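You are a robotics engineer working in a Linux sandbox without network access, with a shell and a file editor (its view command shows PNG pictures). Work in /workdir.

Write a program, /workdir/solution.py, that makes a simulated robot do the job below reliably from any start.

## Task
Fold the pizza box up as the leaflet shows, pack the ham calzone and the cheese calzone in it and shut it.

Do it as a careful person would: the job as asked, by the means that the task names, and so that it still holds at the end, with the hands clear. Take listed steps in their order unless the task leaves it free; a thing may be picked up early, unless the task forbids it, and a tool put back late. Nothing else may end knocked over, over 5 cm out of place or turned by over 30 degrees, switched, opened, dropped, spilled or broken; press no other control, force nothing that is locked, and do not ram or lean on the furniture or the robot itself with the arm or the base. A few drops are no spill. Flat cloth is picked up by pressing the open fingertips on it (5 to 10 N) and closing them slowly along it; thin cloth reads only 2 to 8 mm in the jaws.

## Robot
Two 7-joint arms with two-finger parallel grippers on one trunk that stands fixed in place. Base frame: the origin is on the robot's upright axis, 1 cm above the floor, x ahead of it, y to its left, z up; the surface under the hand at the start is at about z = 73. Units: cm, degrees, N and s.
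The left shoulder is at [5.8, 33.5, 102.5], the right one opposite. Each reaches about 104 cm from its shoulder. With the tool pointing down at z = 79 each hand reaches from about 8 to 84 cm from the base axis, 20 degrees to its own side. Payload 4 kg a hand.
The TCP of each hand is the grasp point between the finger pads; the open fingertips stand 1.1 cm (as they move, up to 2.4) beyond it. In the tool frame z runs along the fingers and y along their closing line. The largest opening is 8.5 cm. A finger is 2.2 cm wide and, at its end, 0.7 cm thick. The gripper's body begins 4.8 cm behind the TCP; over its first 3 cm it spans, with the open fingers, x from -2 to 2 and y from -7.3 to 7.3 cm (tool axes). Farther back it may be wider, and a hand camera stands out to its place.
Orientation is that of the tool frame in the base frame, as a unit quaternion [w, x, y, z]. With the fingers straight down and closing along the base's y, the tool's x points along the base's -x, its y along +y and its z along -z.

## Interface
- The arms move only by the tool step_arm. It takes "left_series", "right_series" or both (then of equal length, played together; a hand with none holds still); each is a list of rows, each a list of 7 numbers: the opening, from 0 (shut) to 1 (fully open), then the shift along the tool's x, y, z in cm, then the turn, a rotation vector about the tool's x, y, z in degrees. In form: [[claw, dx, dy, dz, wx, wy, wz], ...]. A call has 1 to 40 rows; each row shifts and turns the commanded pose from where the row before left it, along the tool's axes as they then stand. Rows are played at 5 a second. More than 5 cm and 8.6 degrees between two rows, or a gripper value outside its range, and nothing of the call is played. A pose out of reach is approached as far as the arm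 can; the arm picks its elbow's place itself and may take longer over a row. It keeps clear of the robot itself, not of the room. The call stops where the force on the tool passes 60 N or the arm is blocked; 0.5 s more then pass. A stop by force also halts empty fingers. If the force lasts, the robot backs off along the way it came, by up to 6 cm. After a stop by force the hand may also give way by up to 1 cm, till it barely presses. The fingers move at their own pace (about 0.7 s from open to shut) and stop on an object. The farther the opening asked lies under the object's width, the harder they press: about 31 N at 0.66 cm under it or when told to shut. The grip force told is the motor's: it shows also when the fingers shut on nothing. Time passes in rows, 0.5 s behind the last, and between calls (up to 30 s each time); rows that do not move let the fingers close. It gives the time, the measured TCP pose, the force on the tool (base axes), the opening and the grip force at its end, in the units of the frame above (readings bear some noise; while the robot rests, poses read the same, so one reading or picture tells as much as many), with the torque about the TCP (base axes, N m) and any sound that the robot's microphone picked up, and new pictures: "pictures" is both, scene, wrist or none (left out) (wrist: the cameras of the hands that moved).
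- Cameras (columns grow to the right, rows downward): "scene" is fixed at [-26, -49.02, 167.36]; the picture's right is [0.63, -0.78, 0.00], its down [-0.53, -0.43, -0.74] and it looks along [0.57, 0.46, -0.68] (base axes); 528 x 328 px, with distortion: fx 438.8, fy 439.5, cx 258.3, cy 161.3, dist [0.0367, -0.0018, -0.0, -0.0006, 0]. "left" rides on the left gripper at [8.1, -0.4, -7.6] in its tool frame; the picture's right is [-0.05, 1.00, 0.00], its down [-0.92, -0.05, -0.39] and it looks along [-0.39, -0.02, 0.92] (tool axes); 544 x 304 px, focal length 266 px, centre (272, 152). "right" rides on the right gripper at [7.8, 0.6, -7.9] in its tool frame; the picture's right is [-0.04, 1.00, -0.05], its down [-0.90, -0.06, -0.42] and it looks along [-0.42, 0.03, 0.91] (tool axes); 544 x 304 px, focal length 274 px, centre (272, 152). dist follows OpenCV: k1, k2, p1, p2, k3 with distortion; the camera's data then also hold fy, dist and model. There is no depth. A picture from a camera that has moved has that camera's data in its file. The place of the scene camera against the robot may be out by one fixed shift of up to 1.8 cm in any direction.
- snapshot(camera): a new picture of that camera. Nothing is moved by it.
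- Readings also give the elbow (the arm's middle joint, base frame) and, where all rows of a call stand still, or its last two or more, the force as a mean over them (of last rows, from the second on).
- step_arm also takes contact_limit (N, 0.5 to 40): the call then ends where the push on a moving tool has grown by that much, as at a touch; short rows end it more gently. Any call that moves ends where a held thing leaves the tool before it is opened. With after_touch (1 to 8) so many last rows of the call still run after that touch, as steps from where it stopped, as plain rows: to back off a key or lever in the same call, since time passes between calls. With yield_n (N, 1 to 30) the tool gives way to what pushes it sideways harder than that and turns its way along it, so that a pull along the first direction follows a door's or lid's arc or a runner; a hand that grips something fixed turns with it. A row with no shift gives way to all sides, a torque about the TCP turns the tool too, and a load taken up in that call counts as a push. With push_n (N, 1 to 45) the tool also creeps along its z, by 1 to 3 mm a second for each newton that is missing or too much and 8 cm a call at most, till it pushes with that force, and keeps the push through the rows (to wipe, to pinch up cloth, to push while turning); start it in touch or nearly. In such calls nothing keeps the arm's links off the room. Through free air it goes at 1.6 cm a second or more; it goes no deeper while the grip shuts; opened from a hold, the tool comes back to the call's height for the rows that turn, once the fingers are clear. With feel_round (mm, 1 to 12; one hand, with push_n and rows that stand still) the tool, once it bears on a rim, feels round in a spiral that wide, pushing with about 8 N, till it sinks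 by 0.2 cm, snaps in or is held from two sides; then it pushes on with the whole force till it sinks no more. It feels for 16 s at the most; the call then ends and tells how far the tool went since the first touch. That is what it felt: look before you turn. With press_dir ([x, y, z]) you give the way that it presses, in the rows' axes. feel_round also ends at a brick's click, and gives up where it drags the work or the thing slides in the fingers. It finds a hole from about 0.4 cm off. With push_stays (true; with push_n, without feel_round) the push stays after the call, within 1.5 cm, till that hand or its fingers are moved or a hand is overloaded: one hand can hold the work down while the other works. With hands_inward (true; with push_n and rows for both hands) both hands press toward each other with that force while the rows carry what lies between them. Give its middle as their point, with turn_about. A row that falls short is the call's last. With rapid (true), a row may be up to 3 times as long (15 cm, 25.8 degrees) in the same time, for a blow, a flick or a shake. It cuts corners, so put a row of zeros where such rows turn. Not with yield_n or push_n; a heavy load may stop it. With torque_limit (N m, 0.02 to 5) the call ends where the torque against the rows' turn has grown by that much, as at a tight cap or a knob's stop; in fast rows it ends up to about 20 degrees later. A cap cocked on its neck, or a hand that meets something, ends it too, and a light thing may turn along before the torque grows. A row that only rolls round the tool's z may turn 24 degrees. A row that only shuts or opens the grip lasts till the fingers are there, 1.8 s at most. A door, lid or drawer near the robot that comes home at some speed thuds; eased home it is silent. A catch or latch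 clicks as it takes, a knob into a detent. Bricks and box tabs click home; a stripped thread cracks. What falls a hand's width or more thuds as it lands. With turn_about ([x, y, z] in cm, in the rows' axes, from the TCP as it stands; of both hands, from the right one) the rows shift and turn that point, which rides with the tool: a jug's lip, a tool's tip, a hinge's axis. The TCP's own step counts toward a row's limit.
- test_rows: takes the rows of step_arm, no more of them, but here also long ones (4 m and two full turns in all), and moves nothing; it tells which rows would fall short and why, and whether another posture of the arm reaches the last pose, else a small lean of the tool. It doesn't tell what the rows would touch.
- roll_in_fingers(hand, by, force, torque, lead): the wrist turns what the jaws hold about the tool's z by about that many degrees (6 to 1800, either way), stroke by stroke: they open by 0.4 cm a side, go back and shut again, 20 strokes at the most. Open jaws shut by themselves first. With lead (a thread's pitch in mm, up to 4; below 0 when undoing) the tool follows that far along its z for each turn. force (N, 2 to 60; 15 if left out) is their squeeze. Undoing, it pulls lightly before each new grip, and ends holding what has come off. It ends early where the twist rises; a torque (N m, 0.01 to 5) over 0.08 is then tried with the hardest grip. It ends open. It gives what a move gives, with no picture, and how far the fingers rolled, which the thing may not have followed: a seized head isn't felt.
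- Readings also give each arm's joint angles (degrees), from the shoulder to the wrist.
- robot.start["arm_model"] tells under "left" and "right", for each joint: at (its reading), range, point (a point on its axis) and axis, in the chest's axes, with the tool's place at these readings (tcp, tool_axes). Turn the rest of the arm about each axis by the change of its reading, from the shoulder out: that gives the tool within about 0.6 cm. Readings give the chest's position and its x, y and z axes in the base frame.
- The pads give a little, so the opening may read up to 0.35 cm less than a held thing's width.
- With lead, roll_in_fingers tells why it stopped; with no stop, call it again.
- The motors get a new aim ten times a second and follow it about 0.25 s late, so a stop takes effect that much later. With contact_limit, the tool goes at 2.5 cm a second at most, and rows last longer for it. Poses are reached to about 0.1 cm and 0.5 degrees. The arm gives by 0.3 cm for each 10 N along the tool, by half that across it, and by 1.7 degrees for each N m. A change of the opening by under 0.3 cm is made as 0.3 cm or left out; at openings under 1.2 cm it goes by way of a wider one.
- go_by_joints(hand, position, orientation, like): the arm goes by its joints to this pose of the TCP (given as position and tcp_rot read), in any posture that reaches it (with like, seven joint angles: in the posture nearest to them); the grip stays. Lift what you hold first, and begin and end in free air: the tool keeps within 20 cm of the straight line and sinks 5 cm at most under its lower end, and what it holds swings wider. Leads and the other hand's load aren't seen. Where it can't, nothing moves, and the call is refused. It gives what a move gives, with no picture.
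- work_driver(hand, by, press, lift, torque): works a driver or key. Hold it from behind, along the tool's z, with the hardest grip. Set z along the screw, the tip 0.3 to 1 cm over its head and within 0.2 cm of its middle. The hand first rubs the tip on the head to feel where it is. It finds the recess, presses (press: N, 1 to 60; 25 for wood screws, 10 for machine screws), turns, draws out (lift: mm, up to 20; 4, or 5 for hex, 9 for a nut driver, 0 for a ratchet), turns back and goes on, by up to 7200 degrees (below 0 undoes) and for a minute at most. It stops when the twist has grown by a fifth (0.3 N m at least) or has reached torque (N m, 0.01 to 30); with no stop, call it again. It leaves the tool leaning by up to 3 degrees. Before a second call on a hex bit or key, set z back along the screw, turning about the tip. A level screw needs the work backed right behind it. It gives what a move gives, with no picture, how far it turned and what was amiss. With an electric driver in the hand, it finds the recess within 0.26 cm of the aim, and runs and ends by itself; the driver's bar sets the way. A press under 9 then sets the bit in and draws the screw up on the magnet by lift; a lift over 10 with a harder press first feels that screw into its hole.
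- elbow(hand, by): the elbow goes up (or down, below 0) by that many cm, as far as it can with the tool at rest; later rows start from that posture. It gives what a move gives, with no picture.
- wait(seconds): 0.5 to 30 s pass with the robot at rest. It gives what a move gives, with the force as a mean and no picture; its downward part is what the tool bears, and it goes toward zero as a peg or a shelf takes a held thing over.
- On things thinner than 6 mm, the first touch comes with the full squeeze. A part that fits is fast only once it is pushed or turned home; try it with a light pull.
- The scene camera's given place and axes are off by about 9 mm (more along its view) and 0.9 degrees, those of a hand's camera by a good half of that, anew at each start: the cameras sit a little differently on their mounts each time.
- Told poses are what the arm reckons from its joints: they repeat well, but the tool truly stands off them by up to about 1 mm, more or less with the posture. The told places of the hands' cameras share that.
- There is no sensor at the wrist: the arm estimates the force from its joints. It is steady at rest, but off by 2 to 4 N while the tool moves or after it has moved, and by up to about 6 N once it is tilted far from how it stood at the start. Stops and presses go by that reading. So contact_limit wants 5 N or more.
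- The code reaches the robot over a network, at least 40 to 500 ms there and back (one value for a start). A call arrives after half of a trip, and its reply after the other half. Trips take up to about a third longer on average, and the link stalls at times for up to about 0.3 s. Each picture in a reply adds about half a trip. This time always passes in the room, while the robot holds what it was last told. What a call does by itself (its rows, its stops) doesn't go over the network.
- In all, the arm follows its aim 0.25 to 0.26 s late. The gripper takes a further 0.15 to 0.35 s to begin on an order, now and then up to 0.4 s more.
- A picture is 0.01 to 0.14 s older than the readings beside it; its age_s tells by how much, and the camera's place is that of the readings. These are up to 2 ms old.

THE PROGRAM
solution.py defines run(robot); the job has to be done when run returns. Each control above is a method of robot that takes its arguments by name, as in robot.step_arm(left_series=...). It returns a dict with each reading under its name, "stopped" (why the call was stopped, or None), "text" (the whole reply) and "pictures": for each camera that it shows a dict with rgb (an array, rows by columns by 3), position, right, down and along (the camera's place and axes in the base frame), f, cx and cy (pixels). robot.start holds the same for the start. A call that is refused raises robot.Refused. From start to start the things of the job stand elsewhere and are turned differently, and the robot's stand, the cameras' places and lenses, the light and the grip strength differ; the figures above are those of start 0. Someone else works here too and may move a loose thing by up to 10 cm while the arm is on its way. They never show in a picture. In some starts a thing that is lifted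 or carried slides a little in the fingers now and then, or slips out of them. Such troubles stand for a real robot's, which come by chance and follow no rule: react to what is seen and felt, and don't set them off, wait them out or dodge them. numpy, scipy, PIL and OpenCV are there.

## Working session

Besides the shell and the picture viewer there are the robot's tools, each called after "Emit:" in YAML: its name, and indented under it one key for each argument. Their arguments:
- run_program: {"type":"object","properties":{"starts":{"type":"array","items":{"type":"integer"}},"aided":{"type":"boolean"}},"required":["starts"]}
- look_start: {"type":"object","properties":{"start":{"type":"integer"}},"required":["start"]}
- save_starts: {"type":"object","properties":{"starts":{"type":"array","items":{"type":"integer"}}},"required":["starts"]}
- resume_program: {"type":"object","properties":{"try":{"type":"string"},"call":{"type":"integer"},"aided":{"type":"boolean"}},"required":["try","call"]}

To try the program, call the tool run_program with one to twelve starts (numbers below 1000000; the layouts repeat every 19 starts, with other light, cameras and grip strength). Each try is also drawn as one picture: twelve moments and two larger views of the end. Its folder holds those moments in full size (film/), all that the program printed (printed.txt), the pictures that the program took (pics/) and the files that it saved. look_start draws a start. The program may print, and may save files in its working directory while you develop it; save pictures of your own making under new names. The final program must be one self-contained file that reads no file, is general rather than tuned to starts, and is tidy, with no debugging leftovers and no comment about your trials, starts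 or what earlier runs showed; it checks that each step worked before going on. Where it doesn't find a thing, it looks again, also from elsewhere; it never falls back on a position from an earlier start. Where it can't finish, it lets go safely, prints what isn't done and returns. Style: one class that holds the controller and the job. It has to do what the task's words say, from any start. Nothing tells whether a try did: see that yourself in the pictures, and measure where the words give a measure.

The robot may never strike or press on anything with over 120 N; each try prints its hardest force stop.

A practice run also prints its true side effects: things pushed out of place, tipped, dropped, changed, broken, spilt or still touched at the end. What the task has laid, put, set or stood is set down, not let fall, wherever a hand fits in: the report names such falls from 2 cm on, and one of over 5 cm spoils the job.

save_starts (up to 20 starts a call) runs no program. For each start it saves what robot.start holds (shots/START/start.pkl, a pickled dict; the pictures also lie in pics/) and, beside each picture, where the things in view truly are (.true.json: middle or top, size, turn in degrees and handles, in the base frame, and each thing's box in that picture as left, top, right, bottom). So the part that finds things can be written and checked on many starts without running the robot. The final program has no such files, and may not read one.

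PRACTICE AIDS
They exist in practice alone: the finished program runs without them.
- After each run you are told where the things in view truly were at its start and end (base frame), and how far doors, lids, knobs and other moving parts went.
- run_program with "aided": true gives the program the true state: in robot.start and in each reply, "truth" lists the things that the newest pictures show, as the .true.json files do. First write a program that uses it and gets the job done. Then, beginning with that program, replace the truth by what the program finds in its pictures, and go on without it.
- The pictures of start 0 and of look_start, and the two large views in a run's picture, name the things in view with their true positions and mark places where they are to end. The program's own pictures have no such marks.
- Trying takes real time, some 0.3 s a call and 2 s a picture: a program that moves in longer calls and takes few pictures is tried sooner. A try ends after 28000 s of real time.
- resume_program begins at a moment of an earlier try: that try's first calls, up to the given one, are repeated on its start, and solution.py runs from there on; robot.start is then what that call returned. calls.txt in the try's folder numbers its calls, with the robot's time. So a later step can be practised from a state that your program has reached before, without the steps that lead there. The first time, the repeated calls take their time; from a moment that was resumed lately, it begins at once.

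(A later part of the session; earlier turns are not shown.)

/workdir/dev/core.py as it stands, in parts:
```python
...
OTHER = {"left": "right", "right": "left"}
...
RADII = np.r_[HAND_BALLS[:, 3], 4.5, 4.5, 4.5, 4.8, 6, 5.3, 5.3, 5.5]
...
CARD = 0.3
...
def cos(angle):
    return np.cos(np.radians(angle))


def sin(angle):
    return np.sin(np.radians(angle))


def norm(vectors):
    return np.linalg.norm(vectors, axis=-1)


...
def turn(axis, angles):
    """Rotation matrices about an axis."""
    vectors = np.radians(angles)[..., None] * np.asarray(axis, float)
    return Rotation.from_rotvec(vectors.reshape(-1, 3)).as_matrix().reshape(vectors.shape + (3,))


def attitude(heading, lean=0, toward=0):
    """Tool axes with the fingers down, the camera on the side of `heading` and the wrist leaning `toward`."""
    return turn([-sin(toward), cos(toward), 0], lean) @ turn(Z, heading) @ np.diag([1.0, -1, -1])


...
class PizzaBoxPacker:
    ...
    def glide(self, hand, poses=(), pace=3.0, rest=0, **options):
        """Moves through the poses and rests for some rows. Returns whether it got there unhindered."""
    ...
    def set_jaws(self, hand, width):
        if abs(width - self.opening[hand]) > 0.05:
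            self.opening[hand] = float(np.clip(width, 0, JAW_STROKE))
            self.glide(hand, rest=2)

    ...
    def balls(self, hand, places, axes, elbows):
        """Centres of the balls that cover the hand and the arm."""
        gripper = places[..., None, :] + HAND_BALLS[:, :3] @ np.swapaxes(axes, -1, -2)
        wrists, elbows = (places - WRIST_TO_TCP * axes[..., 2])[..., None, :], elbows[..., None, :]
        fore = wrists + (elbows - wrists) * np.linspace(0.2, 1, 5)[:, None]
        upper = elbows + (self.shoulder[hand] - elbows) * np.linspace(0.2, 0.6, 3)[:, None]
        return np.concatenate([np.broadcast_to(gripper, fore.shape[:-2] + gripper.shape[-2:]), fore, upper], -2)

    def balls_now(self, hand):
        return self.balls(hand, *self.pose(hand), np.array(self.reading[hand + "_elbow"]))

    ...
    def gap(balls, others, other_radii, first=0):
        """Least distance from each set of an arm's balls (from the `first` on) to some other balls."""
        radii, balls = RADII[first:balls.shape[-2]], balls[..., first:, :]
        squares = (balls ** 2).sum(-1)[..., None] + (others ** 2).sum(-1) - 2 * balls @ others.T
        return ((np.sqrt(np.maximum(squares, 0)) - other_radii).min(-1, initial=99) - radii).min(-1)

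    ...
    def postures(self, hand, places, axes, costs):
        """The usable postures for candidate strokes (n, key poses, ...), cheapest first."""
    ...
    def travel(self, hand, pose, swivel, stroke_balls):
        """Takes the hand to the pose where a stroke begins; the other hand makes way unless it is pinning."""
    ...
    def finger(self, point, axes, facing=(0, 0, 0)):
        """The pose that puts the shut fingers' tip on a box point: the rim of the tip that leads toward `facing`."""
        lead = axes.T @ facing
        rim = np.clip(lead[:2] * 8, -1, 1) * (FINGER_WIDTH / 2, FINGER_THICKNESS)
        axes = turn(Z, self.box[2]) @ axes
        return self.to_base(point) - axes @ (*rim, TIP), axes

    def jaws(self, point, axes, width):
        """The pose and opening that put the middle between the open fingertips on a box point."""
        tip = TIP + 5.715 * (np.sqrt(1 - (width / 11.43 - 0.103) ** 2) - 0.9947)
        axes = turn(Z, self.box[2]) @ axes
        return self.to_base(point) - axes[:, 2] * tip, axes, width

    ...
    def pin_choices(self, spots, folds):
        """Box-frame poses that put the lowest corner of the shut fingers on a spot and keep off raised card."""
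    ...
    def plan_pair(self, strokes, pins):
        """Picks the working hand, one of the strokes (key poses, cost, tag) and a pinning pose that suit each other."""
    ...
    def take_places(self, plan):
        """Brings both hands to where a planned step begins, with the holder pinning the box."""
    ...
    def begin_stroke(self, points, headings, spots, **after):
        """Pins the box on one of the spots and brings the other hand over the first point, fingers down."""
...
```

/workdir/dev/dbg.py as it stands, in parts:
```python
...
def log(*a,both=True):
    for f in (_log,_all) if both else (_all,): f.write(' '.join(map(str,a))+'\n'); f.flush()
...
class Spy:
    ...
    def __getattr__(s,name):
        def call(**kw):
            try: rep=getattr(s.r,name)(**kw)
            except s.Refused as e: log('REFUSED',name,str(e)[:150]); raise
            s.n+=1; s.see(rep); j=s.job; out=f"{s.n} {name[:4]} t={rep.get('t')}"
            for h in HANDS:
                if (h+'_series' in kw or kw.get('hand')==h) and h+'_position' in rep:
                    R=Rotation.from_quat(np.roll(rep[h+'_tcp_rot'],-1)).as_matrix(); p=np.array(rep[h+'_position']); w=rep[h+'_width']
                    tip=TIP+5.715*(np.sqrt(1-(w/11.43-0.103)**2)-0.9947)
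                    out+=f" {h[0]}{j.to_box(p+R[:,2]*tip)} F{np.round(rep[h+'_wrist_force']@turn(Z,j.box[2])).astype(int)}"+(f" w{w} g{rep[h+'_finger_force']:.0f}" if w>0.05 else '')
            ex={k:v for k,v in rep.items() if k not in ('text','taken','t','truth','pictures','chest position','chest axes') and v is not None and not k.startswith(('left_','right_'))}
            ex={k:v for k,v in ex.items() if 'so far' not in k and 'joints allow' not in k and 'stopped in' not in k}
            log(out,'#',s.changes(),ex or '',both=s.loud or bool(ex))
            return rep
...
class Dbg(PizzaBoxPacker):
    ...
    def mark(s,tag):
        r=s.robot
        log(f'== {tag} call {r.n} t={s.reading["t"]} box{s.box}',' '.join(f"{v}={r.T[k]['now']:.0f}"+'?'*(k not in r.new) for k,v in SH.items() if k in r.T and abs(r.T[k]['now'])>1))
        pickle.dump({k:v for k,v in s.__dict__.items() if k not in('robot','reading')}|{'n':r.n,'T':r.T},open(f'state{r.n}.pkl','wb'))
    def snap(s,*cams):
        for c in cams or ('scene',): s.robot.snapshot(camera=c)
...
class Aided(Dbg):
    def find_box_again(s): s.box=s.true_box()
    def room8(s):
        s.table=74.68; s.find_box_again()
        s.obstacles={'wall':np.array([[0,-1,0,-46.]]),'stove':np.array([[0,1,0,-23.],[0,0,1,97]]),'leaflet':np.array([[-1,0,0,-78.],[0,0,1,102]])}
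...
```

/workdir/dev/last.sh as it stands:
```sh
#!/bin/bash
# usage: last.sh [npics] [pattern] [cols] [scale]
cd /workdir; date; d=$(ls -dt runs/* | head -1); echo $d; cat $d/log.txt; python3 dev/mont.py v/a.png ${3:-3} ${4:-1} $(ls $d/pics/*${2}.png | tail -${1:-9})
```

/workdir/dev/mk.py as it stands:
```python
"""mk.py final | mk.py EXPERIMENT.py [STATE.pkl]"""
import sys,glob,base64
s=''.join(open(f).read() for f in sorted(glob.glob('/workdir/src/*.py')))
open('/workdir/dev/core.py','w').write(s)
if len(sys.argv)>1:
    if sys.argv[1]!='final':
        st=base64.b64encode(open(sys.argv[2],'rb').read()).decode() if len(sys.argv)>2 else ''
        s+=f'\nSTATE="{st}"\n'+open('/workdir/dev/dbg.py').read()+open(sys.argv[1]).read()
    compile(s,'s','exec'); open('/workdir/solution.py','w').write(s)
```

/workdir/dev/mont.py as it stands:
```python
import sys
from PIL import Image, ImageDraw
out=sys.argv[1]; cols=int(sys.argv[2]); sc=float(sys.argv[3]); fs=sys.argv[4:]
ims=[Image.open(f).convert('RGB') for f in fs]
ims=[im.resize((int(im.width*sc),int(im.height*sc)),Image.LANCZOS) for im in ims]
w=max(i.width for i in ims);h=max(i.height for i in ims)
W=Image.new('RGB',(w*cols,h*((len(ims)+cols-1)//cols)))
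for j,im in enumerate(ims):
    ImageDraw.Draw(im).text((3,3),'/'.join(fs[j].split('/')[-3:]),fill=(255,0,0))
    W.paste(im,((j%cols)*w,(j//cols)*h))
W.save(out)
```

View /workdir/v/a.png

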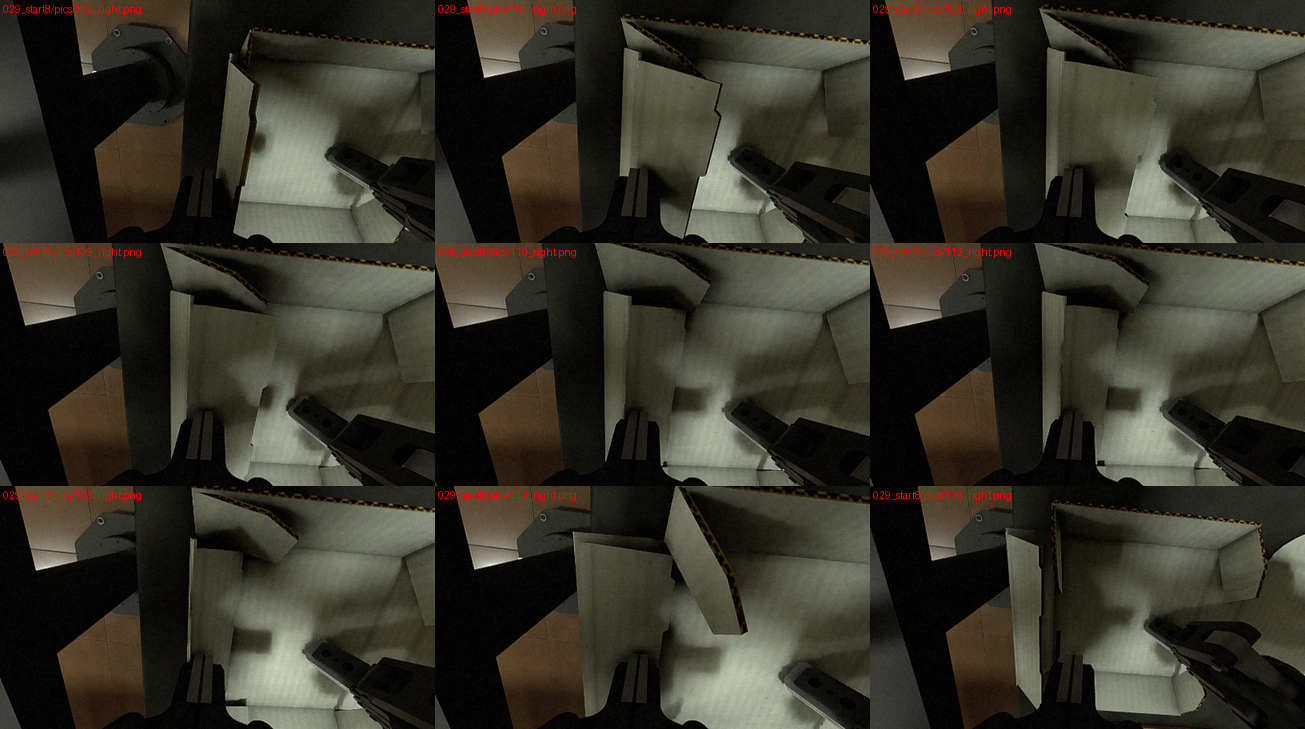

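```bash
cd /workdir
grep -h -E "E=-[0-9]{2}|E=-[3-9]" runs/0*/log.txt runs/0*/printed.txt | cut -c1-220 | head -12
```

```text
bend145 t=171.2 | r tip[5.86 0.03 2.18] err[0.15 0.03 0.22] F[4. 0. 6.] w0.0   # RS=137 RFE=-4 RBE=-4 ([40.8, 12.2, 74.8], -89.0, 0)
bend155 t=178.0 | r tip[5.64 0.01 1.96] err[ 0.24 -0.    0.49] F[ 8. -0. 10.] w0.0   # RS=142 RFE=-16 RBE=-15 ([40.8, 12.2, 74.8], -89.0, 0)
rel t=181.6 | r tip[10.33 -0.02  2.54] err[-0.02 -0.02 -0.02] F[-2.  2.  0.] w0.0   # RS=80 RFE=-5 RBE=-5 ([40.8, 12.2, 74.8], -89.0, 0)
bend165 t=185.4 | r tip[5.48 0.04 1.76] err[0.3  0.03 0.82] F[ 9. -1. 16.] w0.0   # RS=147 RFE=-27 RBE=-27 ([40.8, 12.2, 74.8], -89.0, 0)
rel t=189.2 | r tip[10.35 -0.08  2.52] err[ 0.   -0.08 -0.04] F[-0.  1. -0.] w0.0   # RS=83 RFE=-13 RBE=-13 ([40.8, 12.2, 74.8], -89.0, 0)
bend175 t=193.1 | r tip[5.29 0.03 1.45] err[0.23 0.02 1.07] F[ 9. -2. 22.] w0.0   # RS=154 RFE=-51 RBE=-51 ([40.8, 12.2, 74.8], -89.0, 0)
rel t=197.1 | r tip[10.31  0.02  2.51] err[-0.03  0.02 -0.05] F[0. 2. 0.] w0.0   # RS=88 RFE=-34 RBE=-34 ([40.8, 12.2, 74.8], -89.0, 0)   # RS=88 RFE=-34 RBE=-34 ([40.9, 12.1, 74.8], -89.0, 0)   # RS=88 RFE=-34 RBE=-34 (
wipe t=36.9 | r tip[5.7 0.  3.2] err[ 0.4  0.  -0. ] F[6. 1. 2.] w0.0 g20 oF41   # RS=137 RFE=-6 RBE=-6 ([40.7, 12.4, 74.8], -89.0, 0)
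u-3 t=76.3 | l tip[-6.1  0.   3. ] err[-0.3  0.   0. ] F[-7.  0.  3.] w0.0 g20 oF42   # LS=136 RS=57 LFE=-3 RFE=-1 LBE=-3 RBE=-1 ([40.7, 12.6, 74.8], -89.0, 0)
long t=87.8 | l tip[-6.   0.1  3. ] err[-0.3  0.1  0. ] F[-6.  1.  3.] w0.0 g20 oF41   # LS=137 RS=57 LFE=-6 RFE=-1 LBE=-6 RBE=-1 ([40.7, 12.7, 74.8], -89.0, 0)
again t=92.9 | l tip[-6.1  0.   3. ] err[-0.3  0.   0.1] F[-7. -1.  2.] w0.0 g19 oF41   # LS=137 RS=57 LFE=-4 RFE=-1 LBE=-4 RBE=-1 ([40.7, 12.7, 74.8], -89.0, 0)
wipe t=38.0 | r tip[ 6.5 -0.1  2.6] err[ 0.2 -0.1  0.1] F[4. 0. 3.] w0.0 g20 oF41   # RS=136 RFE=-4 RBE=-4 40.7 12.4 -89.0 0
```

```bash
cd /workdir && cat > /tmp/e.py <<'E'
def main(robot):
    s=Aided(robot); s.room8()
    s.snap('scene','left','right')
    keys = [(0, -18.7, 8), (0, -18.7, 0), (0, -8.5, 8.5), (0, -3.5, 3), (0, -6, 1)]
    spots = [(x, y, CARD, abs(x) / 8) for x, y in ((0, 4), (3.5, 3.5), (-3.5, 3.5), (0, 2))]
    s.h,s.ax=h,ax=s.begin_stroke(keys, (0, 180), spots); s.mark('pinned'); s.robot.loud=True
    a2=turn(X,-2)@ax
    G=lambda *ps,pace=0.4,**k:s.glide(h,[s.finger((0,*p),a2,Y) for p in ps],pace=pace,**k)
    A=lambda c,r,a:(c-r*cos(a)-.15*sin(a),r*sin(a)+.15-.15*cos(a))
    G((-17.7,6),(-17.7,.5),pace=3); G((-17.5,-.5),(-16.15,-.5),rest=1)
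    G(A(-7.65,8.45,10)); G((-14.8,1.5)); 
    for p in ((-14.6,2.0),(-14.4,2.5),(-14.3,3.0)): G(p)
    G((-16.8,2.2),(-16.8,1),pace=.8,pictures='wrist'); s.mark('broken')
    G((-15.6,1),*(A(-12.6,3.2,a) for a in (45,60,90)),pace=.6); G(*(A(-12.6,3.2,a) for a in (110,130,150,165)),pace=.6,rest=8,pictures='wrist')
    G(*(A(-12.6,3.4,a) for a in (150,120,90,70)),(-14,.8),pace=.8,pictures='wrist'); s.mark('wiped')
    G((-13.4,-.1),(-11.6,-.1),rest=1); G(*(A(-7.65,3.95,a) for a in (10,20,30,40,50)),pace=.35,pictures='wrist')
    G(*(A(-7.65,4,a) for a in (60,70,80,88)),rest=5,pictures='wrist'); s.mark('up')
    G(*(A(-7.65,4.3,a) for a in (70,50)),(-13,3.5),(-13,9),pace=.8,pictures='both'); s.mark('rest')
E
python3 dev/mk.py /tmp/e.py runs/027_start8/state62.pkl
```

```text
(no output)
```

Emit:
resume_program:
  try: "027_start8"
  call: 62
  aided: true

```text
start 8: the program ran to its end; ended at 212 s after 24 calls; force stops 0; side effects: pizza box is still touched; picture: runs/030_start8/film.png
truly, at the start (base frame, cm): pizza box middle [40.5, 12.3, 74.8], turned -89.0 degrees; ham calzone middle [53.9, -9.2, 77.0], turned 110.0 degrees; pizza box inside top [40.7, 12.3, 75.0], turned -89.0 degrees; cheese calzone middle [43.9, -10.2, 77.0], turned -165.0 degrees; baking board middle [49.1, -10.7, 75.2], turned -89.0 degrees; pizza box left back ear middle [50.2, 22.2, 74.8], turned to 0.0 degrees (shut 90.0, open 0.0); pizza box back wall middle [50.4, 12.4, 74.8], turned to -0.0 degrees (shut 90.0, open 0.0); pizza box left lid wing middle [59.8, 21.4, 74.8], turned to 0.0 degrees (shut 90.0, open 0.0); pizza box left side middle [40.4, 22.1, 74.8], turned to 0.0 degrees (shut 90.0, open 0.0); pizza box lid middle [59.7, 12.6, 74.8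], turned to -0.0 degrees (shut 90.0, open 0.0); pizza box right back ear middle [50.4, 2.7, 74.8], turned to 0.0 degrees (shut 90.0, open 0.0); pizza box right lid wing middle [60.1, 3.7, 74.8], turned to 0.0 degrees (shut 90.0, open 0.0); pizza box lid flap middle [68.5, 12.7, 74.8], turned to 0.0 degrees (shut 90.0, open 0.0); pizza box right side middle [40.7, 2.5, 74.8], turned to 0.0 degrees (shut 90.0, open 0.0); pizza box left front ear middle [30.4, 22.0, 74.8], turned to -0.0 degrees (shut 90.0, open 0.0); pizza box front wall middle [30.7, 12.2, 74.8], turned to -0.0 degrees (shut 90.0, open 0.0)
truly, at the end (base frame, cm): pizza box middle [41.7, 12.6, 74.8], turned -88.0 degrees; ham calzone middle [53.9, -9.2, 77.0], turned 110.0 degrees; pizza box inside top [41.9, 12.6, 75.0], turned -88.0 degrees; cheese calzone middle [43.9, -10.2, 77.0], turned -165.0 degrees; pizza box left back ear middle [49.2, 19.1, 77.7], turned to 81.3 degrees (shut 90.0, open 0.0); pizza box left side middle [41.4, 21.0, 76.9], turned to 69.2 degrees (shut 90.0, open 0.0); pizza box back wall middle [51.5, 13.0, 74.8], turned to 0.0 degrees (shut 90.0, open 0.0); pizza box inner wall middle [28.1, 12.1, 76.7], turned to 64.2 degrees (shut 90.0, open 0.0); pizza box right back ear middle [49.4, 6.7, 77.7], turned to 86.4 degrees (shut 90.0, open 0.0); pizza box wall top middle [29.4, 12.1, 74.8], turned to -1.0 degrees (shut 90.0, open 0.0); pizza box left front ear middle [33.9, 18.2, 77.8], turned to 84.0 degrees (shut 90.0, open 0.0); pizza box front wall middle [31.9, 12.2, 74.8], turned to 0.1 degrees (shut 90.0, open 0.0); pizza box right front ear middle [34.3, 6.3, 77.9], turned to 82.1 degrees (shut 90.0, open 0.0); pizza box right side middle [42.0, 4.1, 76.8],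 turned to 67.1 degrees (shut 90.0, open 0.0); pizza box lid middle [60.8, 13.3, 74.8], turned to -0.1 degrees (shut 90.0, open 0.0); pizza box left lid wing middle [60.8, 22.2, 74.8], turned to 0.0 degrees (shut 90.0, open 0.0)
truly, parts that move: pizza box left back ear turns from 90 (shut) to 0 (open) degrees: 0 at the start, 0 to 81.4 on the way, 81.3 at the end; pizza box back wall turns from 90 (shut) to 0 (open) degrees: -0 at the start, -0 to 0.1 on the way, 0 at the end; pizza box left lid wing turns from 90 (shut) to 0 (open) degrees: 0 at the start, 0 to 0 on the way, 0 at the end; pizza box left side turns from 90 (shut) to 0 (open) degrees: 0 at the start, 0 to 69.2 on the way, 69.2 at the end; pizza box lid turns from 90 (shut) to 0 (open) degrees: -0 at the start, -0.1 to -0 on the way, -0.1 at the end; pizza box right back ear turns from 90 (shut) to 0 (open) degrees: 0 at the start, 0 to 86.5 on the way, 86.4 at the end; pizza box right lid wing turns from 90 (shut) to 0 (open) degrees: 0 at the start, 0 to 0 on the way, 0 at the end; pizza box lid flap turns from 90 (shut) to 0 (open) degrees: 0 at the start, 0 to 0 on the way, 0 at the end
```

```bash
cd /workdir && dev/last.sh 6 right 3 0.7
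```

```text
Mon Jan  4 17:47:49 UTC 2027
runs/030_start8
== pinned call 71 t=178.8 box[ 41.1  12.6 -87.9] LS=69 RS=67 LFE=84 RFE=82 LBE=81 RBE=86
72 step t=180.2 r[  0.  -18.4   0.5] F[-2  0  0] #  
73 step t=182.3 r[  0.1 -17.9  -0.6] F[ -1 -12   0] #  
74 step t=183.9 r[  0.1 -17.4   1.4] F[ 0 -9  1] # FW=3 WT=10 IW=9 
75 step t=185.1 r[  0.  -16.8   1.5] F[  2 -18   5] # FW=-0 WT=13 IW=14 piz[ 41.6  12.7  74.8 -88.    0. ] 
76 step t=186.1 r[  0.1 -16.5   2.1] F[  2 -16   7] # IW=21 
77 step t=187.1 r[  0.  -16.    2.7] F[  3 -12   8] # IW=33 
78 step t=188.0 r[  0.  -15.4   3.1] F[ 1 -6  4] # IW=44 
79 step t=189.8 r[  0.  -17.4   0.9] F[-1  2 -1] # WT=0 IW=18 
== broken call 79 t=189.8 box[ 41.1  12.6 -87.9] LS=69 RS=67 LFE=84 RFE=82 LBE=81 RBE=86 IW=18
80 step t=192.6 r[ -0.  -13.5   3.7] F[ 1 -1  8] # WT=8 IW=77 
81 step t=196.4 r[ -0.1 -10.2   1.3] F[-1  0  3] # IW=150 
82 step t=199.9 r[  0.  -14.7   0.7] F[0 0 0] # WT=1 IW=82 
== wiped call 82 t=199.9 box[ 41.1  12.6 -87.9] LS=69 RS=67 LFE=84 RFE=82 LBE=81 RBE=86 WT=1 IW=82
83 step t=202.4 r[ -0.1 -13.1   0. ] F[  0 -11   5] # IW=118 
84 step t=205.1 r[ -0.  -10.9   3.1] F[-1  0 -1] # FW=4 WT=4 
85 step t=208.3 r[ 0.  -8.7  4.1] F[-2  0 -2] # FW=1 WT=1 IW=82 
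== up call 85 t=208.3 box[ 41.1  12.6 -87.9] LS=69 RS=67 LFE=84 RFE=82 LBE=81 RBE=86 IW=82
86 step t=212.0 r[ -0.  -13.7   9. ] F[ 0  0 -1] # WT=-1 IW=64 
== rest call 86 t=212.0 box[ 41.1  12.6 -87.9] LS=69 RS=67 LFE=84 RFE=82 LBE=81 RBE=86 IW=64
```

```bash
cd /workdir
python3 - <<'E'
p='dev/dbg.py'; s=open(p).read()
s=s.replace("""            ex={k:v for k,v in rep""","""            if j.pinning and j.pinning+'_position' in rep:
                d=(rep[j.pinning+'_position']-j.aim[j.pinning][0])@turn(Z,j.box[2])
                if abs(d-s.shown.get('d',0)).max()>.15: s.shown['d']=d; out+=f' pin{d}'
            ex={k:v for k,v in rep""")
open(p,'w').write(s)
E
cat > /tmp/e.py <<'E'
def main(robot):
    s=Aided(robot); s.room8()
    s.snap('scene','left','right')
    keys = [(0, -18.7, 8), (0, -18.7, 0), (0, -9, 4)]
    spots = [(x, y, CARD, abs(x) / 8) for x, y in ((0, 4), (3.5, 3.5), (-3.5, 3.5), (0, 2))]
    s.h,s.ax=h,ax=s.begin_stroke(keys, (90, 270), spots); s.mark('pinned'); s.robot.loud=True
    a2=turn(X,-2)@ax
    G=lambda *ps,pace=0.4,**k:s.glide(h,[s.finger((0,*p),a2,Y) for p in ps],pace=pace,**k)
    A=lambda c,r,a:(c-r*cos(a)-.15*sin(a),r*sin(a)+.15-.15*cos(a))
    G((-17.7,6),(-17.7,.5),pace=3); G((-17.5,-.4),(-16.1,-.4),rest=1)
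    G(A(-7.65,8.45,10)); G((-14.8,1.5)); 
    for p in ((-14.6,2.0),(-14.4,2.5),(-14.3,3.0)): G(p)
    G((-16.8,2.2),(-16.8,.8),pace=.8); s.find_box_again(); s.mark('broken')
    G((-15.6,.8),*(A(-12.6,3.2,a) for a in (45,60,90)),pace=.6); G(*(A(-12.6,3.2,a) for a in (110,130,150,170)),pace=.6,rest=8,pictures='wrist')
    G(*(A(-12.6,3.4,a) for a in (150,120,90,70)),(-14,.8),pace=.8,pictures='wrist'); s.mark('wiped')
    G((-13.4,-.1),(-11.6,-.1),rest=1); G(*(A(-7.65,3.95,a) for a in (10,20,30,40,50)),pace=.35,pictures='wrist')
    G(*(A(-7.65,4,a) for a in (60,70,80,88)),rest=5,pictures='wrist'); s.mark('up')
    G(*(A(-7.65,4.3,a) for a in (70,50)),(-13,3.5),(-13,9),pace=.8,pictures='both'); s.mark('rest')
E
python3 dev/mk.py /tmp/e.py runs/027_start8/state62.pkl
```

```text
(no output)
```

Emit:
resume_program:
  try: "027_start8"
  call: 62
  aided: true

```text
start 8: the program ran to its end; ended at 208 s after 24 calls; force stops 0; side effects: pizza box is still touched; picture: runs/031_start8/film.png
truly, at the start (base frame, cm): pizza box middle [40.5, 12.3, 74.8], turned -89.0 degrees; ham calzone middle [53.9, -9.2, 77.0], turned 110.0 degrees; pizza box inside top [40.7, 12.3, 75.0], turned -89.0 degrees; cheese calzone middle [43.9, -10.2, 77.0], turned -165.0 degrees; baking board middle [49.1, -10.7, 75.2], turned -89.0 degrees; pizza box left back ear middle [50.2, 22.2, 74.8], turned to 0.0 degrees (shut 90.0, open 0.0); pizza box back wall middle [50.4, 12.4, 74.8], turned to -0.0 degrees (shut 90.0, open 0.0); pizza box left lid wing middle [59.8, 21.4, 74.8], turned to 0.0 degrees (shut 90.0, open 0.0); pizza box left side middle [40.4, 22.1, 74.8], turned to 0.0 degrees (shut 90.0, open 0.0); pizza box lid middle [59.7, 12.6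, 74.8], turned to -0.0 degrees (shut 90.0, open 0.0); pizza box right back ear middle [50.4, 2.7, 74.8], turned to 0.0 degrees (shut 90.0, open 0.0); pizza box right lid wing middle [60.1, 3.7, 74.8], turned to 0.0 degrees (shut 90.0, open 0.0); pizza box lid flap middle [68.5, 12.7, 74.8], turned to 0.0 degrees (shut 90.0, open 0.0); pizza box right side middle [40.7, 2.5, 74.8], turned to 0.0 degrees (shut 90.0, open 0.0); pizza box left front ear middle [30.4, 22.0, 74.8], turned to -0.0 degrees (shut 90.0, open 0.0); pizza box front wall middle [30.7, 12.2, 74.8], turned to -0.0 degrees (shut 90.0, open 0.0)
truly, at the end (base frame, cm): pizza box middle [41.7, 12.6, 74.8], turned -89.0 degrees; ham calzone middle [53.9, -9.2, 77.0], turned 110.0 degrees; pizza box inside top [41.9, 12.6, 75.0], turned -89.0 degrees; cheese calzone middle [43.9, -10.2, 77.0], turned -165.0 degrees; pizza box back wall middle [51.6, 12.8, 74.8], turned to 0.0 degrees (shut 90.0, open 0.0); pizza box right back ear middle [49.4, 6.5, 77.7], turned to 86.5 degrees (shut 90.0, open 0.0); pizza box inner wall middle [31.6, 12.3, 80.0], turned to 73.9 degrees (shut 90.0, open 0.0); pizza box left back ear middle [49.3, 18.9, 77.7], turned to 81.3 degrees (shut 90.0, open 0.0); pizza box wall top middle [30.6, 12.3, 78.0], turned to 7.0 degrees (shut 90.0, open 0.0); pizza box right side middle [41.9, 4.1, 76.8], turned to 67.1 degrees (shut 90.0, open 0.0); pizza box left side middle [41.5, 21.0, 76.9], turned to 69.2 degrees (shut 90.0, open 0.0); pizza box front wall middle [32.5, 12.3, 76.3], turned to 41.9 degrees (shut 90.0, open 0.0); pizza box left front ear middle [34.0, 18.3, 77.8], turned to 84.1 degrees (shut 90.0, open 0.0); pizza box right front ear middle [34.2, 6.4, 77.9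], turned to 82.3 degrees (shut 90.0, open 0.0); pizza box lid middle [60.9, 13.0, 74.8], turned to -0.0 degrees (shut 90.0, open 0.0); pizza box right lid wing middle [61.4, 4.2, 74.8], turned to 0.0 degrees (shut 90.0, open 0.0)
truly, parts that move: pizza box left back ear turns from 90 (shut) to 0 (open) degrees: 0 at the start, 0 to 81.4 on the way, 81.3 at the end; pizza box back wall turns from 90 (shut) to 0 (open) degrees: -0 at the start, -0 to -0 on the way, 0 at the end; pizza box left lid wing turns from 90 (shut) to 0 (open) degrees: 0 at the start, 0 to 0 on the way, 0 at the end; pizza box left side turns from 90 (shut) to 0 (open) degrees: 0 at the start, 0 to 69.2 on the way, 69.2 at the end; pizza box lid turns from 90 (shut) to 0 (open) degrees: -0 at the start, -0 to -0 on the way, -0 at the end; pizza box right back ear turns from 90 (shut) to 0 (open) degrees: 0 at the start, 0 to 86.5 on the way, 86.5 at the end; pizza box right lid wing turns from 90 (shut) to 0 (open) degrees: 0 at the start, 0 to 0 on the way, 0 at the end; pizza box lid flap turns from 90 (shut) to 0 (open) degrees: 0 at the start, 0 to 0 on the way, 0 at the end
```

```bash
cd /workdir && dev/last.sh 6 "" 3 0.7
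```

```text
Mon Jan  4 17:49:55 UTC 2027
runs/031_start8
== pinned call 71 t=174.6 box[ 41.1  12.7 -87.8] LS=69 RS=67 LFE=84 RFE=82 LBE=81 RBE=86
72 step t=175.8 r[  0.  -18.8   0.5] F[-1  1 -1] #  
73 step t=178.0 r[  0.  -17.8  -0.5] F[-1 -7 -2] #  
74 step t=179.6 r[  0.  -17.6   1.3] F[ 0 -6 -2] # FW=7 WT=5 IW=4 
75 step t=180.7 r[ -0.  -17.1   1.5] F[  1 -17   2] pin[ 0.1  0.4 -0. ] # FW=-0 WT=12 IW=12 piz[ 41.5  12.6  74.8 -88.    0. ] 
76 step t=181.7 r[ -0.  -16.8   2. ] F[  2 -15   4] # WT=16 IW=16 
77 step t=182.7 r[ -0.  -16.3   2.6] F[  2 -12   4] # WT=18 IW=24 
78 step t=183.7 r[ -0.1 -15.9   3. ] F[ 2 -7  3] # IW=32 
79 step t=185.5 r[  0.  -17.8   0.8] F[-2  0  0] # WT=6 IW=12 
== broken call 79 t=185.5 box[ 41.6  12.6 -88.5] LS=69 RS=67 LFE=84 RFE=82 LBE=81 RBE=86 WT=6 IW=12
80 step t=188.5 r[ -0.1 -14.    3.3] F[-2 -2  0] # FW=4 WT=18 IW=65 
81 step t=192.3 r[ -0.  -10.6   1. ] F[ 1 -1  4] # FW=-0 IW=154 
82 step t=195.9 r[  0.1 -15.2   0.7] F[0 0 1] # WT=7 IW=85 
== wiped call 82 t=195.9 box[ 41.6  12.6 -88.5] LS=69 RS=67 LFE=84 RFE=82 LBE=81 RBE=86 WT=7 IW=85
83 step t=198.3 r[ -0.  -13.8  -0.1] F[  2 -12   5] pin[ 0.1  0.5 -0. ] # IW=91 piz[ 41.7  12.6  74.8 -88.    0. ] 
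84 step t=201.0 r[ -0.1 -11.9   3.2] F[ 0 -7  2] # FW=50 WT=9 IW=85 
85 step t=204.2 r[-0.1 -9.3  4.1] F[-2 -2  0] # LFE=96 RFE=100 FW=83 IW=74 
== up call 85 t=204.2 box[ 41.6  12.6 -88.5] LS=69 RS=67 LFE=96 RFE=100 LBE=81 RBE=86 FW=83 WT=8 IW=74
86 step t=207.9 r[ -0.1 -14.1   9.1] F[-1  1  0] # LFE=84 RFE=82 FW=42 WT=7 
== rest call 86 t=207.9 box[ 41.6  12.6 -88.5] LS=69 RS=67 LFE=84 RFE=82 LBE=81 RBE=86 FW=42 WT=7 IW=74
```

```bash
cd /workdir && cat > /tmp/e.py <<'E'
def main(robot):
    s=Aided(robot); s.room8()
    s.snap('scene','left','right')
    def J(o,i,ax):
        d=np.subtract(i,o); m=np.add(i,o)/2
        return s.jaws((0,*m),turn(X,np.degrees(np.arctan2(d[1],d[0])))@ax,norm(d))
    h=s.h
    strokes=[[J(*k,attitude(hd))[:2] for k in (((-13,9),(-6.3,13.3)),((-13,2.8),(-6.3,7.1)),((-8,4),(-2,4)),((-8,1),(-7,1)))] for hd in (0,180)]
    f=s.postures(h,np.array([[p for p,_ in k] for k in strokes]),np.array([[p for _,p in k] for k in strokes]),[0,0])
    g=s.gap(f.balls,s.balls_now(OTHER[h]),RADII).min(1); log(f.index,f.swivels,f.costs,g)
    i=np.flatnonzero(g>1)[0]; s.ax=ax=attitude(180*f.index[i]); s.travel(h,strokes[f.index[i]][0],f.swivels[i],f.balls[i]); s.set_jaws(h,8); s.mark('hover'); s.robot.loud=True
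    G=lambda *k,**o:s.glide(h,[J(*k,ax)],pace=o.pop('pace',.4),**o)
    G((-13,2.8),(-6.3,7.1),pace=2); G((-8.2,4),(-2.5,8),pictures='wrist'); G((-8.2,4),(-4.8,6.4))
    for f in (0,25,50,70,90):
        i=(-7.6+3.3*cos(f)+.7*sin(f),5.3-3.3*sin(f)-.7*sin(f)); G((-8.0,min(4,i[1])),i,pictures='wrist')
    s.set_jaws(h,0); s.mark('pinch'); s.snap(OTHER[h]); s.glide(h,[s.jaws((0,-7.3,0.7),ax,0)],pace=.2,pictures='wrist');  s.set_jaws(h,4); s.glide(h,[s.jaws((0,-7.3,8),ax,4)],pictures='both'); s.mark('roll')
E
python3 dev/mk.py /tmp/e.py runs/031_start8/state86.pkl; tail -2 runs/031_start8/calls.txt
```

```text
85 204.2 s step_arm
86 207.9 s step_arm
```

Emit:
resume_program:
  try: "031_start8"
  call: 86
  aided: true

```text
start 8: the program ran to its end; ended at 208 s after 3 calls; force stops 0; side effects: pizza box is still touched; picture: runs/032_start8/film.png
truly, at the start (base frame, cm): pizza box middle [40.5, 12.3, 74.8], turned -89.0 degrees; ham calzone middle [53.9, -9.2, 77.0], turned 110.0 degrees; pizza box inside top [40.7, 12.3, 75.0], turned -89.0 degrees; cheese calzone middle [43.9, -10.2, 77.0], turned -165.0 degrees; baking board middle [49.1, -10.7, 75.2], turned -89.0 degrees; pizza box left back ear middle [50.2, 22.2, 74.8], turned to 0.0 degrees (shut 90.0, open 0.0); pizza box back wall middle [50.4, 12.4, 74.8], turned to -0.0 degrees (shut 90.0, open 0.0); pizza box left lid wing middle [59.8, 21.4, 74.8], turned to 0.0 degrees (shut 90.0, open 0.0); pizza box left side middle [40.4, 22.1, 74.8], turned to 0.0 degrees (shut 90.0, open 0.0); pizza box lid middle [59.7, 12.6, 74.8], turned to -0.0 degrees (shut 90.0, open 0.0); pizza box right back ear middle [50.4, 2.7, 74.8], turned to 0.0 degrees (shut 90.0, open 0.0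); pizza box right lid wing middle [60.1, 3.7, 74.8], turned to 0.0 degrees (shut 90.0, open 0.0); pizza box lid flap middle [68.5, 12.7, 74.8], turned to 0.0 degrees (shut 90.0, open 0.0); pizza box right side middle [40.7, 2.5, 74.8], turned to 0.0 degrees (shut 90.0, open 0.0); pizza box left front ear middle [30.4, 22.0, 74.8], turned to -0.0 degrees (shut 90.0, open 0.0); pizza box front wall middle [30.7, 12.2, 74.8], turned to -0.0 degrees (shut 90.0, open 0.0)
truly, at the end (base frame, cm): pizza box middle [41.7, 12.6, 74.8], turned -89.0 degrees; ham calzone middle [53.9, -9.2, 77.0], turned 110.0 degrees; pizza box inside top [41.9, 12.6, 75.0], turned -89.0 degrees; cheese calzone middle [43.9, -10.2, 77.0], turned -165.0 degrees; pizza box back wall middle [51.6, 12.8, 74.8], turned to 0.0 degrees (shut 90.0, open 0.0); pizza box right back ear middle [49.4, 6.5, 77.7], turned to 86.5 degrees (shut 90.0, open 0.0); pizza box inner wall middle [31.6, 12.3, 80.0], turned to 73.9 degrees (shut 90.0, open 0.0); pizza box left back ear middle [49.3, 18.9, 77.7], turned to 81.3 degrees (shut 90.0, open 0.0); pizza box wall top middle [30.6, 12.3, 78.0], turned to 7.0 degrees (shut 90.0, open 0.0); pizza box right side middle [41.9, 4.1, 76.8], turned to 67.1 degrees (shut 90.0, open 0.0); pizza box left side middle [41.5, 21.0, 76.9], turned to 69.2 degrees (shut 90.0, open 0.0); pizza box front wall middle [32.5, 12.3, 76.3], turned to 41.9 degrees (shut 90.0, open 0.0); pizza box left front ear middle [34.0, 18.3, 77.8], turned to 84.1 degrees (shut 90.0, open 0.0); pizza box right front ear middle [34.2, 6.4, 77.9], turned to 82.3 degrees (shut 90.0, open 0.0); pizza box lid middle [60.9, 13.0, 74.8], turned to -0.0 degrees (shut 90.0, open 0.0); pizza box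 right lid wing middle [61.4, 4.2, 74.8], turned to 0.0 degrees (shut 90.0, open 0.0)
truly, parts that move: pizza box left back ear turns from 90 (shut) to 0 (open) degrees: 0 at the start, 0 to 81.4 on the way, 81.3 at the end; pizza box back wall turns from 90 (shut) to 0 (open) degrees: -0 at the start, -0 to -0 on the way, 0 at the end; pizza box left lid wing turns from 90 (shut) to 0 (open) degrees: 0 at the start, 0 to 0 on the way, 0 at the end; pizza box left side turns from 90 (shut) to 0 (open) degrees: 0 at the start, 0 to 69.2 on the way, 69.2 at the end; pizza box lid turns from 90 (shut) to 0 (open) degrees: -0 at the start, -0 to -0 on the way, -0 at the end; pizza box right back ear turns from 90 (shut) to 0 (open) degrees: 0 at the start, 0 to 86.5 on the way, 86.5 at the end; pizza box right lid wing turns from 90 (shut) to 0 (open) degrees: 0 at the start, 0 to 0 on the way, 0 at the end; pizza box lid flap turns from 90 (shut) to 0 (open) degrees: 0 at the start, 0 to 0 on the way, 0 at the end
```

```bash
cd /workdir && dev/last.sh 10 "" 4 0.7
```

```text
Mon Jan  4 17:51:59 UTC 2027
runs/032_start8
[1 1 1 1 1 1 1 0] [  0  15 -15  30 -30  45 -45  45] [0.9 0.9 1.1 1.1 1.5 1.5 2.1 2.7] [-1.6 -1.6 -1.6 -1.6 -1.6 -1.6 -1.6 -1.6]
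Traceback (most recent call last):
  File "solution.py", line 588, in run
    try: main(robot)
         ~~~~^^^^^^^
  File "solution.py", line 600, in main
    i=np.flatnonzero(g>1)[0]; s.ax=ax=attitude(180*f.index[i]); s.travel(h,strokes[f.index[i]][0],f.swivels[i],f.balls[i]); s.set_jaws(h,8); s.mark('hover'); s.robot.loud=True
      ~~~~~~~~~~~~~~~~~~~^^^
IndexError: index 0 is out of bounds for axis 0 with size 0
```

View /workdir/v/a.png

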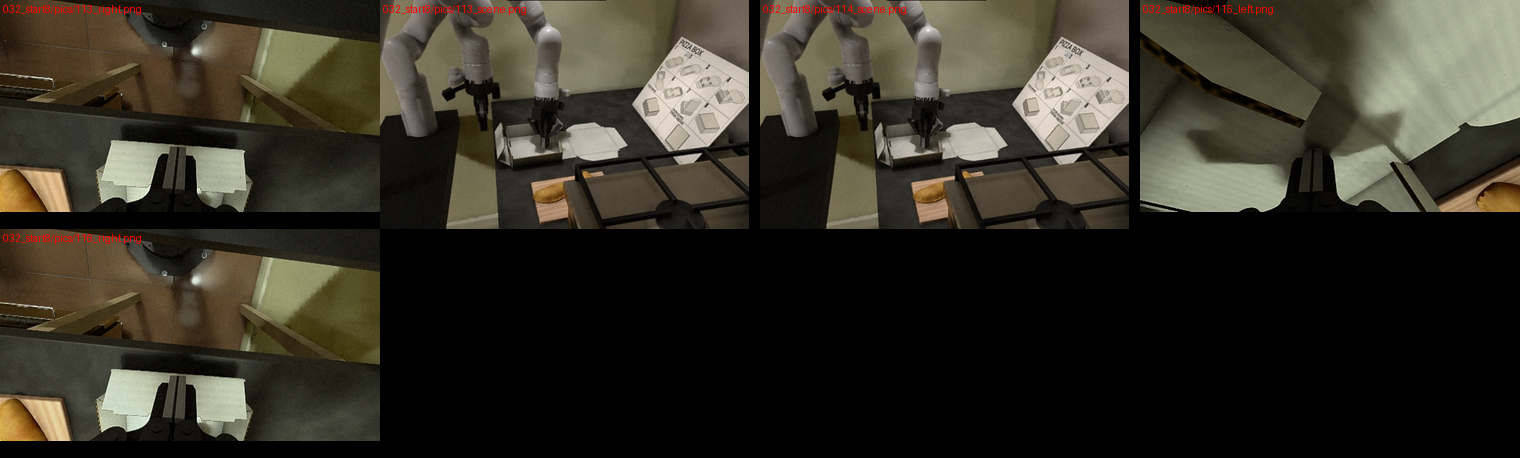

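```bash
cd /workdir && python3 - <<'E'
p='/tmp/e.py'; s=open(p).read()
a=s.index('    f=s.postures'); b=s.index('s.set_jaws(h,8)')
s=s[:a]+'''    spots = [(x, y, CARD, abs(x) / 8) for x, y in ((0, 4), (3.5, 3.5), (-3.5, 3.5), (0, 2))]
    plan=s.plan_pair([(k,0,attitude(hd)) for k,hd in zip(strokes,(0,180))],s.pin_choices(spots,[s.folds])); s.take_places(plan); s.find_box_again(); s.h,s.ax=h,ax=plan.hand,plan.tag
    '''+s[b:]
open(p,'w').write(s)
E
python3 dev/mk.py /tmp/e.py runs/031_start8/state86.pkl
```

```text
(no output)
```

Emit:
resume_program:
  try: "031_start8"
  call: 86
  aided: true

```text
start 8: the program ran to its end; ended at 245 s after 23 calls; force stops 1, the hardest at 64 N; side effects: pizza box is still touched; picture: runs/033_start8/film.png
truly, at the start (base frame, cm): pizza box middle [40.5, 12.3, 74.8], turned -89.0 degrees; ham calzone middle [53.9, -9.2, 77.0], turned 110.0 degrees; pizza box inside top [40.7, 12.3, 75.0], turned -89.0 degrees; cheese calzone middle [43.9, -10.2, 77.0], turned -165.0 degrees; baking board middle [49.1, -10.7, 75.2], turned -89.0 degrees; pizza box left back ear middle [50.2, 22.2, 74.8], turned to 0.0 degrees (shut 90.0, open 0.0); pizza box back wall middle [50.4, 12.4, 74.8], turned to -0.0 degrees (shut 90.0, open 0.0); pizza box left lid wing middle [59.8, 21.4, 74.8], turned to 0.0 degrees (shut 90.0, open 0.0); pizza box left side middle [40.4, 22.1, 74.8], turned to 0.0 degrees (shut 90.0, open 0.0); pizza box lid middle [59.7, 12.6, 74.8], turned to -0.0 degrees (shut 90.0, open 0.0); pizza box right back ear middle [50.4, 2.7, 74.8], turned to 0.0 degrees (shut 90.0, open 0.0); pizza box right lid wing middle [60.1, 3.7, 74.8], turned to 0.0 degrees (shut 90.0, open 0.0);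 pizza box lid flap middle [68.5, 12.7, 74.8], turned to 0.0 degrees (shut 90.0, open 0.0); pizza box right side middle [40.7, 2.5, 74.8], turned to 0.0 degrees (shut 90.0, open 0.0); pizza box left front ear middle [30.4, 22.0, 74.8], turned to -0.0 degrees (shut 90.0, open 0.0); pizza box front wall middle [30.7, 12.2, 74.8], turned to -0.0 degrees (shut 90.0, open 0.0)
truly, at the end (base frame, cm): pizza box middle [42.1, 12.7, 74.8], turned -89.0 degrees; ham calzone middle [53.9, -9.2, 77.0], turned 110.0 degrees; pizza box inside top [42.3, 12.7, 75.0], turned -89.0 degrees; cheese calzone middle [43.9, -10.2, 77.0], turned -165.0 degrees; pizza box inner wall middle [33.4, 12.6, 80.1], turned to 85.3 degrees (shut 90.0, open 0.0); pizza box left back ear middle [50.4, 18.9, 77.4], turned to 65.5 degrees (shut 90.0, open 0.0); pizza box left side middle [42.0, 20.9, 76.9], turned to 75.8 degrees (shut 90.0, open 0.0); pizza box wall top middle [31.8, 12.6, 78.6], turned to 6.8 degrees (shut 90.0, open 0.0); pizza box back wall middle [52.0, 12.9, 74.8], turned to 0.0 degrees (shut 90.0, open 0.0); pizza box front wall middle [33.2, 12.6, 76.6], turned to 54.2 degrees (shut 90.0, open 0.0); pizza box right front ear middle [34.5, 7.0, 77.6], turned to 82.3 degrees (shut 90.0, open 0.0); pizza box left front ear middle [34.5, 18.2, 77.6], turned to 84.1 degrees (shut 90.0, open 0.0); pizza box right back ear middle [49.7, 7.0, 77.5], turned to 86.4 degrees (shut 90.0, open 0.0); pizza box right side middle [42.2, 4.5, 76.9], turned to 75.2 degrees (shut 90.0, open 0.0); pizza box lid middle [61.3, 13.0, 74.8], turned to -0.0 degrees (shut 90.0, open 0.0); pizza box left lid wing middle [61.4, 21.8, 74.8], turned to 0.0 degrees (shut 90.0, open 0.0)
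truly, parts that move: pizza box left back ear turns from 90 (shut) to 0 (open) degrees: 0 at the start, 0 to 81.3 on the way, 65.5 at the end; pizza box back wall turns from 90 (shut) to 0 (open) degrees: -0 at the start, -0 to -0 on the way, 0 at the end; pizza box left lid wing turns from 90 (shut) to 0 (open) degrees: 0 at the start, 0 to 0 on the way, 0 at the end; pizza box left side turns from 90 (shut) to 0 (open) degrees: 0 at the start, 0 to 79 on the way, 75.8 at the end; pizza box lid turns from 90 (shut) to 0 (open) degrees: -0 at the start, -0 to -0 on the way, -0 at the end; pizza box right back ear turns from 90 (shut) to 0 (open) degrees: 0 at the start, 0 to 86.5 on the way, 86.4 at the end; pizza box right lid wing turns from 90 (shut) to 0 (open) degrees: 0 at the start, 0 to 0 on the way, 0 at the end; pizza box lid flap turns from 90 (shut) to 0 (open) degrees: 0 at the start, 0 to 0 on the way, 0 at the end
```

```bash
cd /workdir && dev/last.sh 10 "" 4 0.7
```

```text
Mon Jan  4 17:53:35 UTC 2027
runs/033_start8
== hover call 96 t=225.9 box[ 41.5  12.6 -88.7] LS=70 RS=67 LFE=84 RFE=82 LBE=66 RBE=86 FW=42 WT=7 IW=74
97 step t=227.3 r[ 0.  -9.7  5. ] F[-1  2 -1] w8.04 g0 #  
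98 step t=230.1 r[-0.  -5.5  6. ] F[ 0 -3  0] w7.04 g1 # LFE=87 RFE=91 FW=79 
99 step t=232.3 r[ 0.  -6.6  5.3] F[-1 -2  1] w4.2 g1 # FW=81 WT=5 
100 step t=233.5 r[-0.  -5.9  5.2] F[1 3 9] w4.04 g5 # LS=72 RS=69 LFE=102 RFE=106 FW=90 
101 step t=235.2 r[-0.  -5.3  5.2] F[ 6  3 24] w3.96 g6 # LS=75 RS=73 LFE=112 RFE=117 FW=96 WT=8 
102 step t=236.6 r[-0.1 -5.3  5. ] F[12  4 43] w3.64 g27 # RS=75 WT=10 
103 step t=238.4 r[-0.1 -5.5  4.8] F[13  6 51] w3.44 g27 # LS=77 RS=77 LFE=114 RFE=119 IW=78 
104 step t=239.6 r[-0.2 -5.5  4.7] F[10 13 50] w3.44 g28 # WT=8 IW=82 
105 step t=240.6 r[-0.2 -5.6  4.6] F[10 13 49] w3.44 g28 # IW=84 
== pinch call 105 t=240.6 box[ 41.5  12.6 -88.7] LS=78 RS=78 LFE=114 RFE=119 LBE=66 RBE=86 FW=95 WT=7 IW=84
106 snap t=None #  
107 step t=242.1 r[-0.3 -5.7  4.8] F[ 0 -3  6] w2.6 g2 pin[-0.2  0.2  0.1] # LS=79 RS=80 LFE=108 RFE=114 FW=94 IW=86 piz[ 41.9  12.8  74.8 -89.    0. ] {'stopped': 'stopped in row 4 (right hand): the force on the tool passed its limit at 64 N (the readings are from after the stop); the commanded pose is now the measured one'}
108 step t=244.2 r[-0.4 -5.7  5. ] F[-1  0  0] w4.04 g0 pin[0.  0.1 0. ] # LS=77 RS=77 LFE=89 RFE=92 FW=85 IW=88 piz[ 42.1  12.7  74.8 -89.    0. ] 
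109 step t=245.3 r[ 0.  -7.1  7.7] F[-1  1  0] w4.08 g0 # RS=75 LFE=84 RFE=82 FW=54 IW=85 
== roll call 109 t=245.3 box[ 41.5  12.6 -88.7] LS=76 RS=75 LFE=84 RFE=82 LBE=66 RBE=86 FW=54 WT=7 IW=85
```

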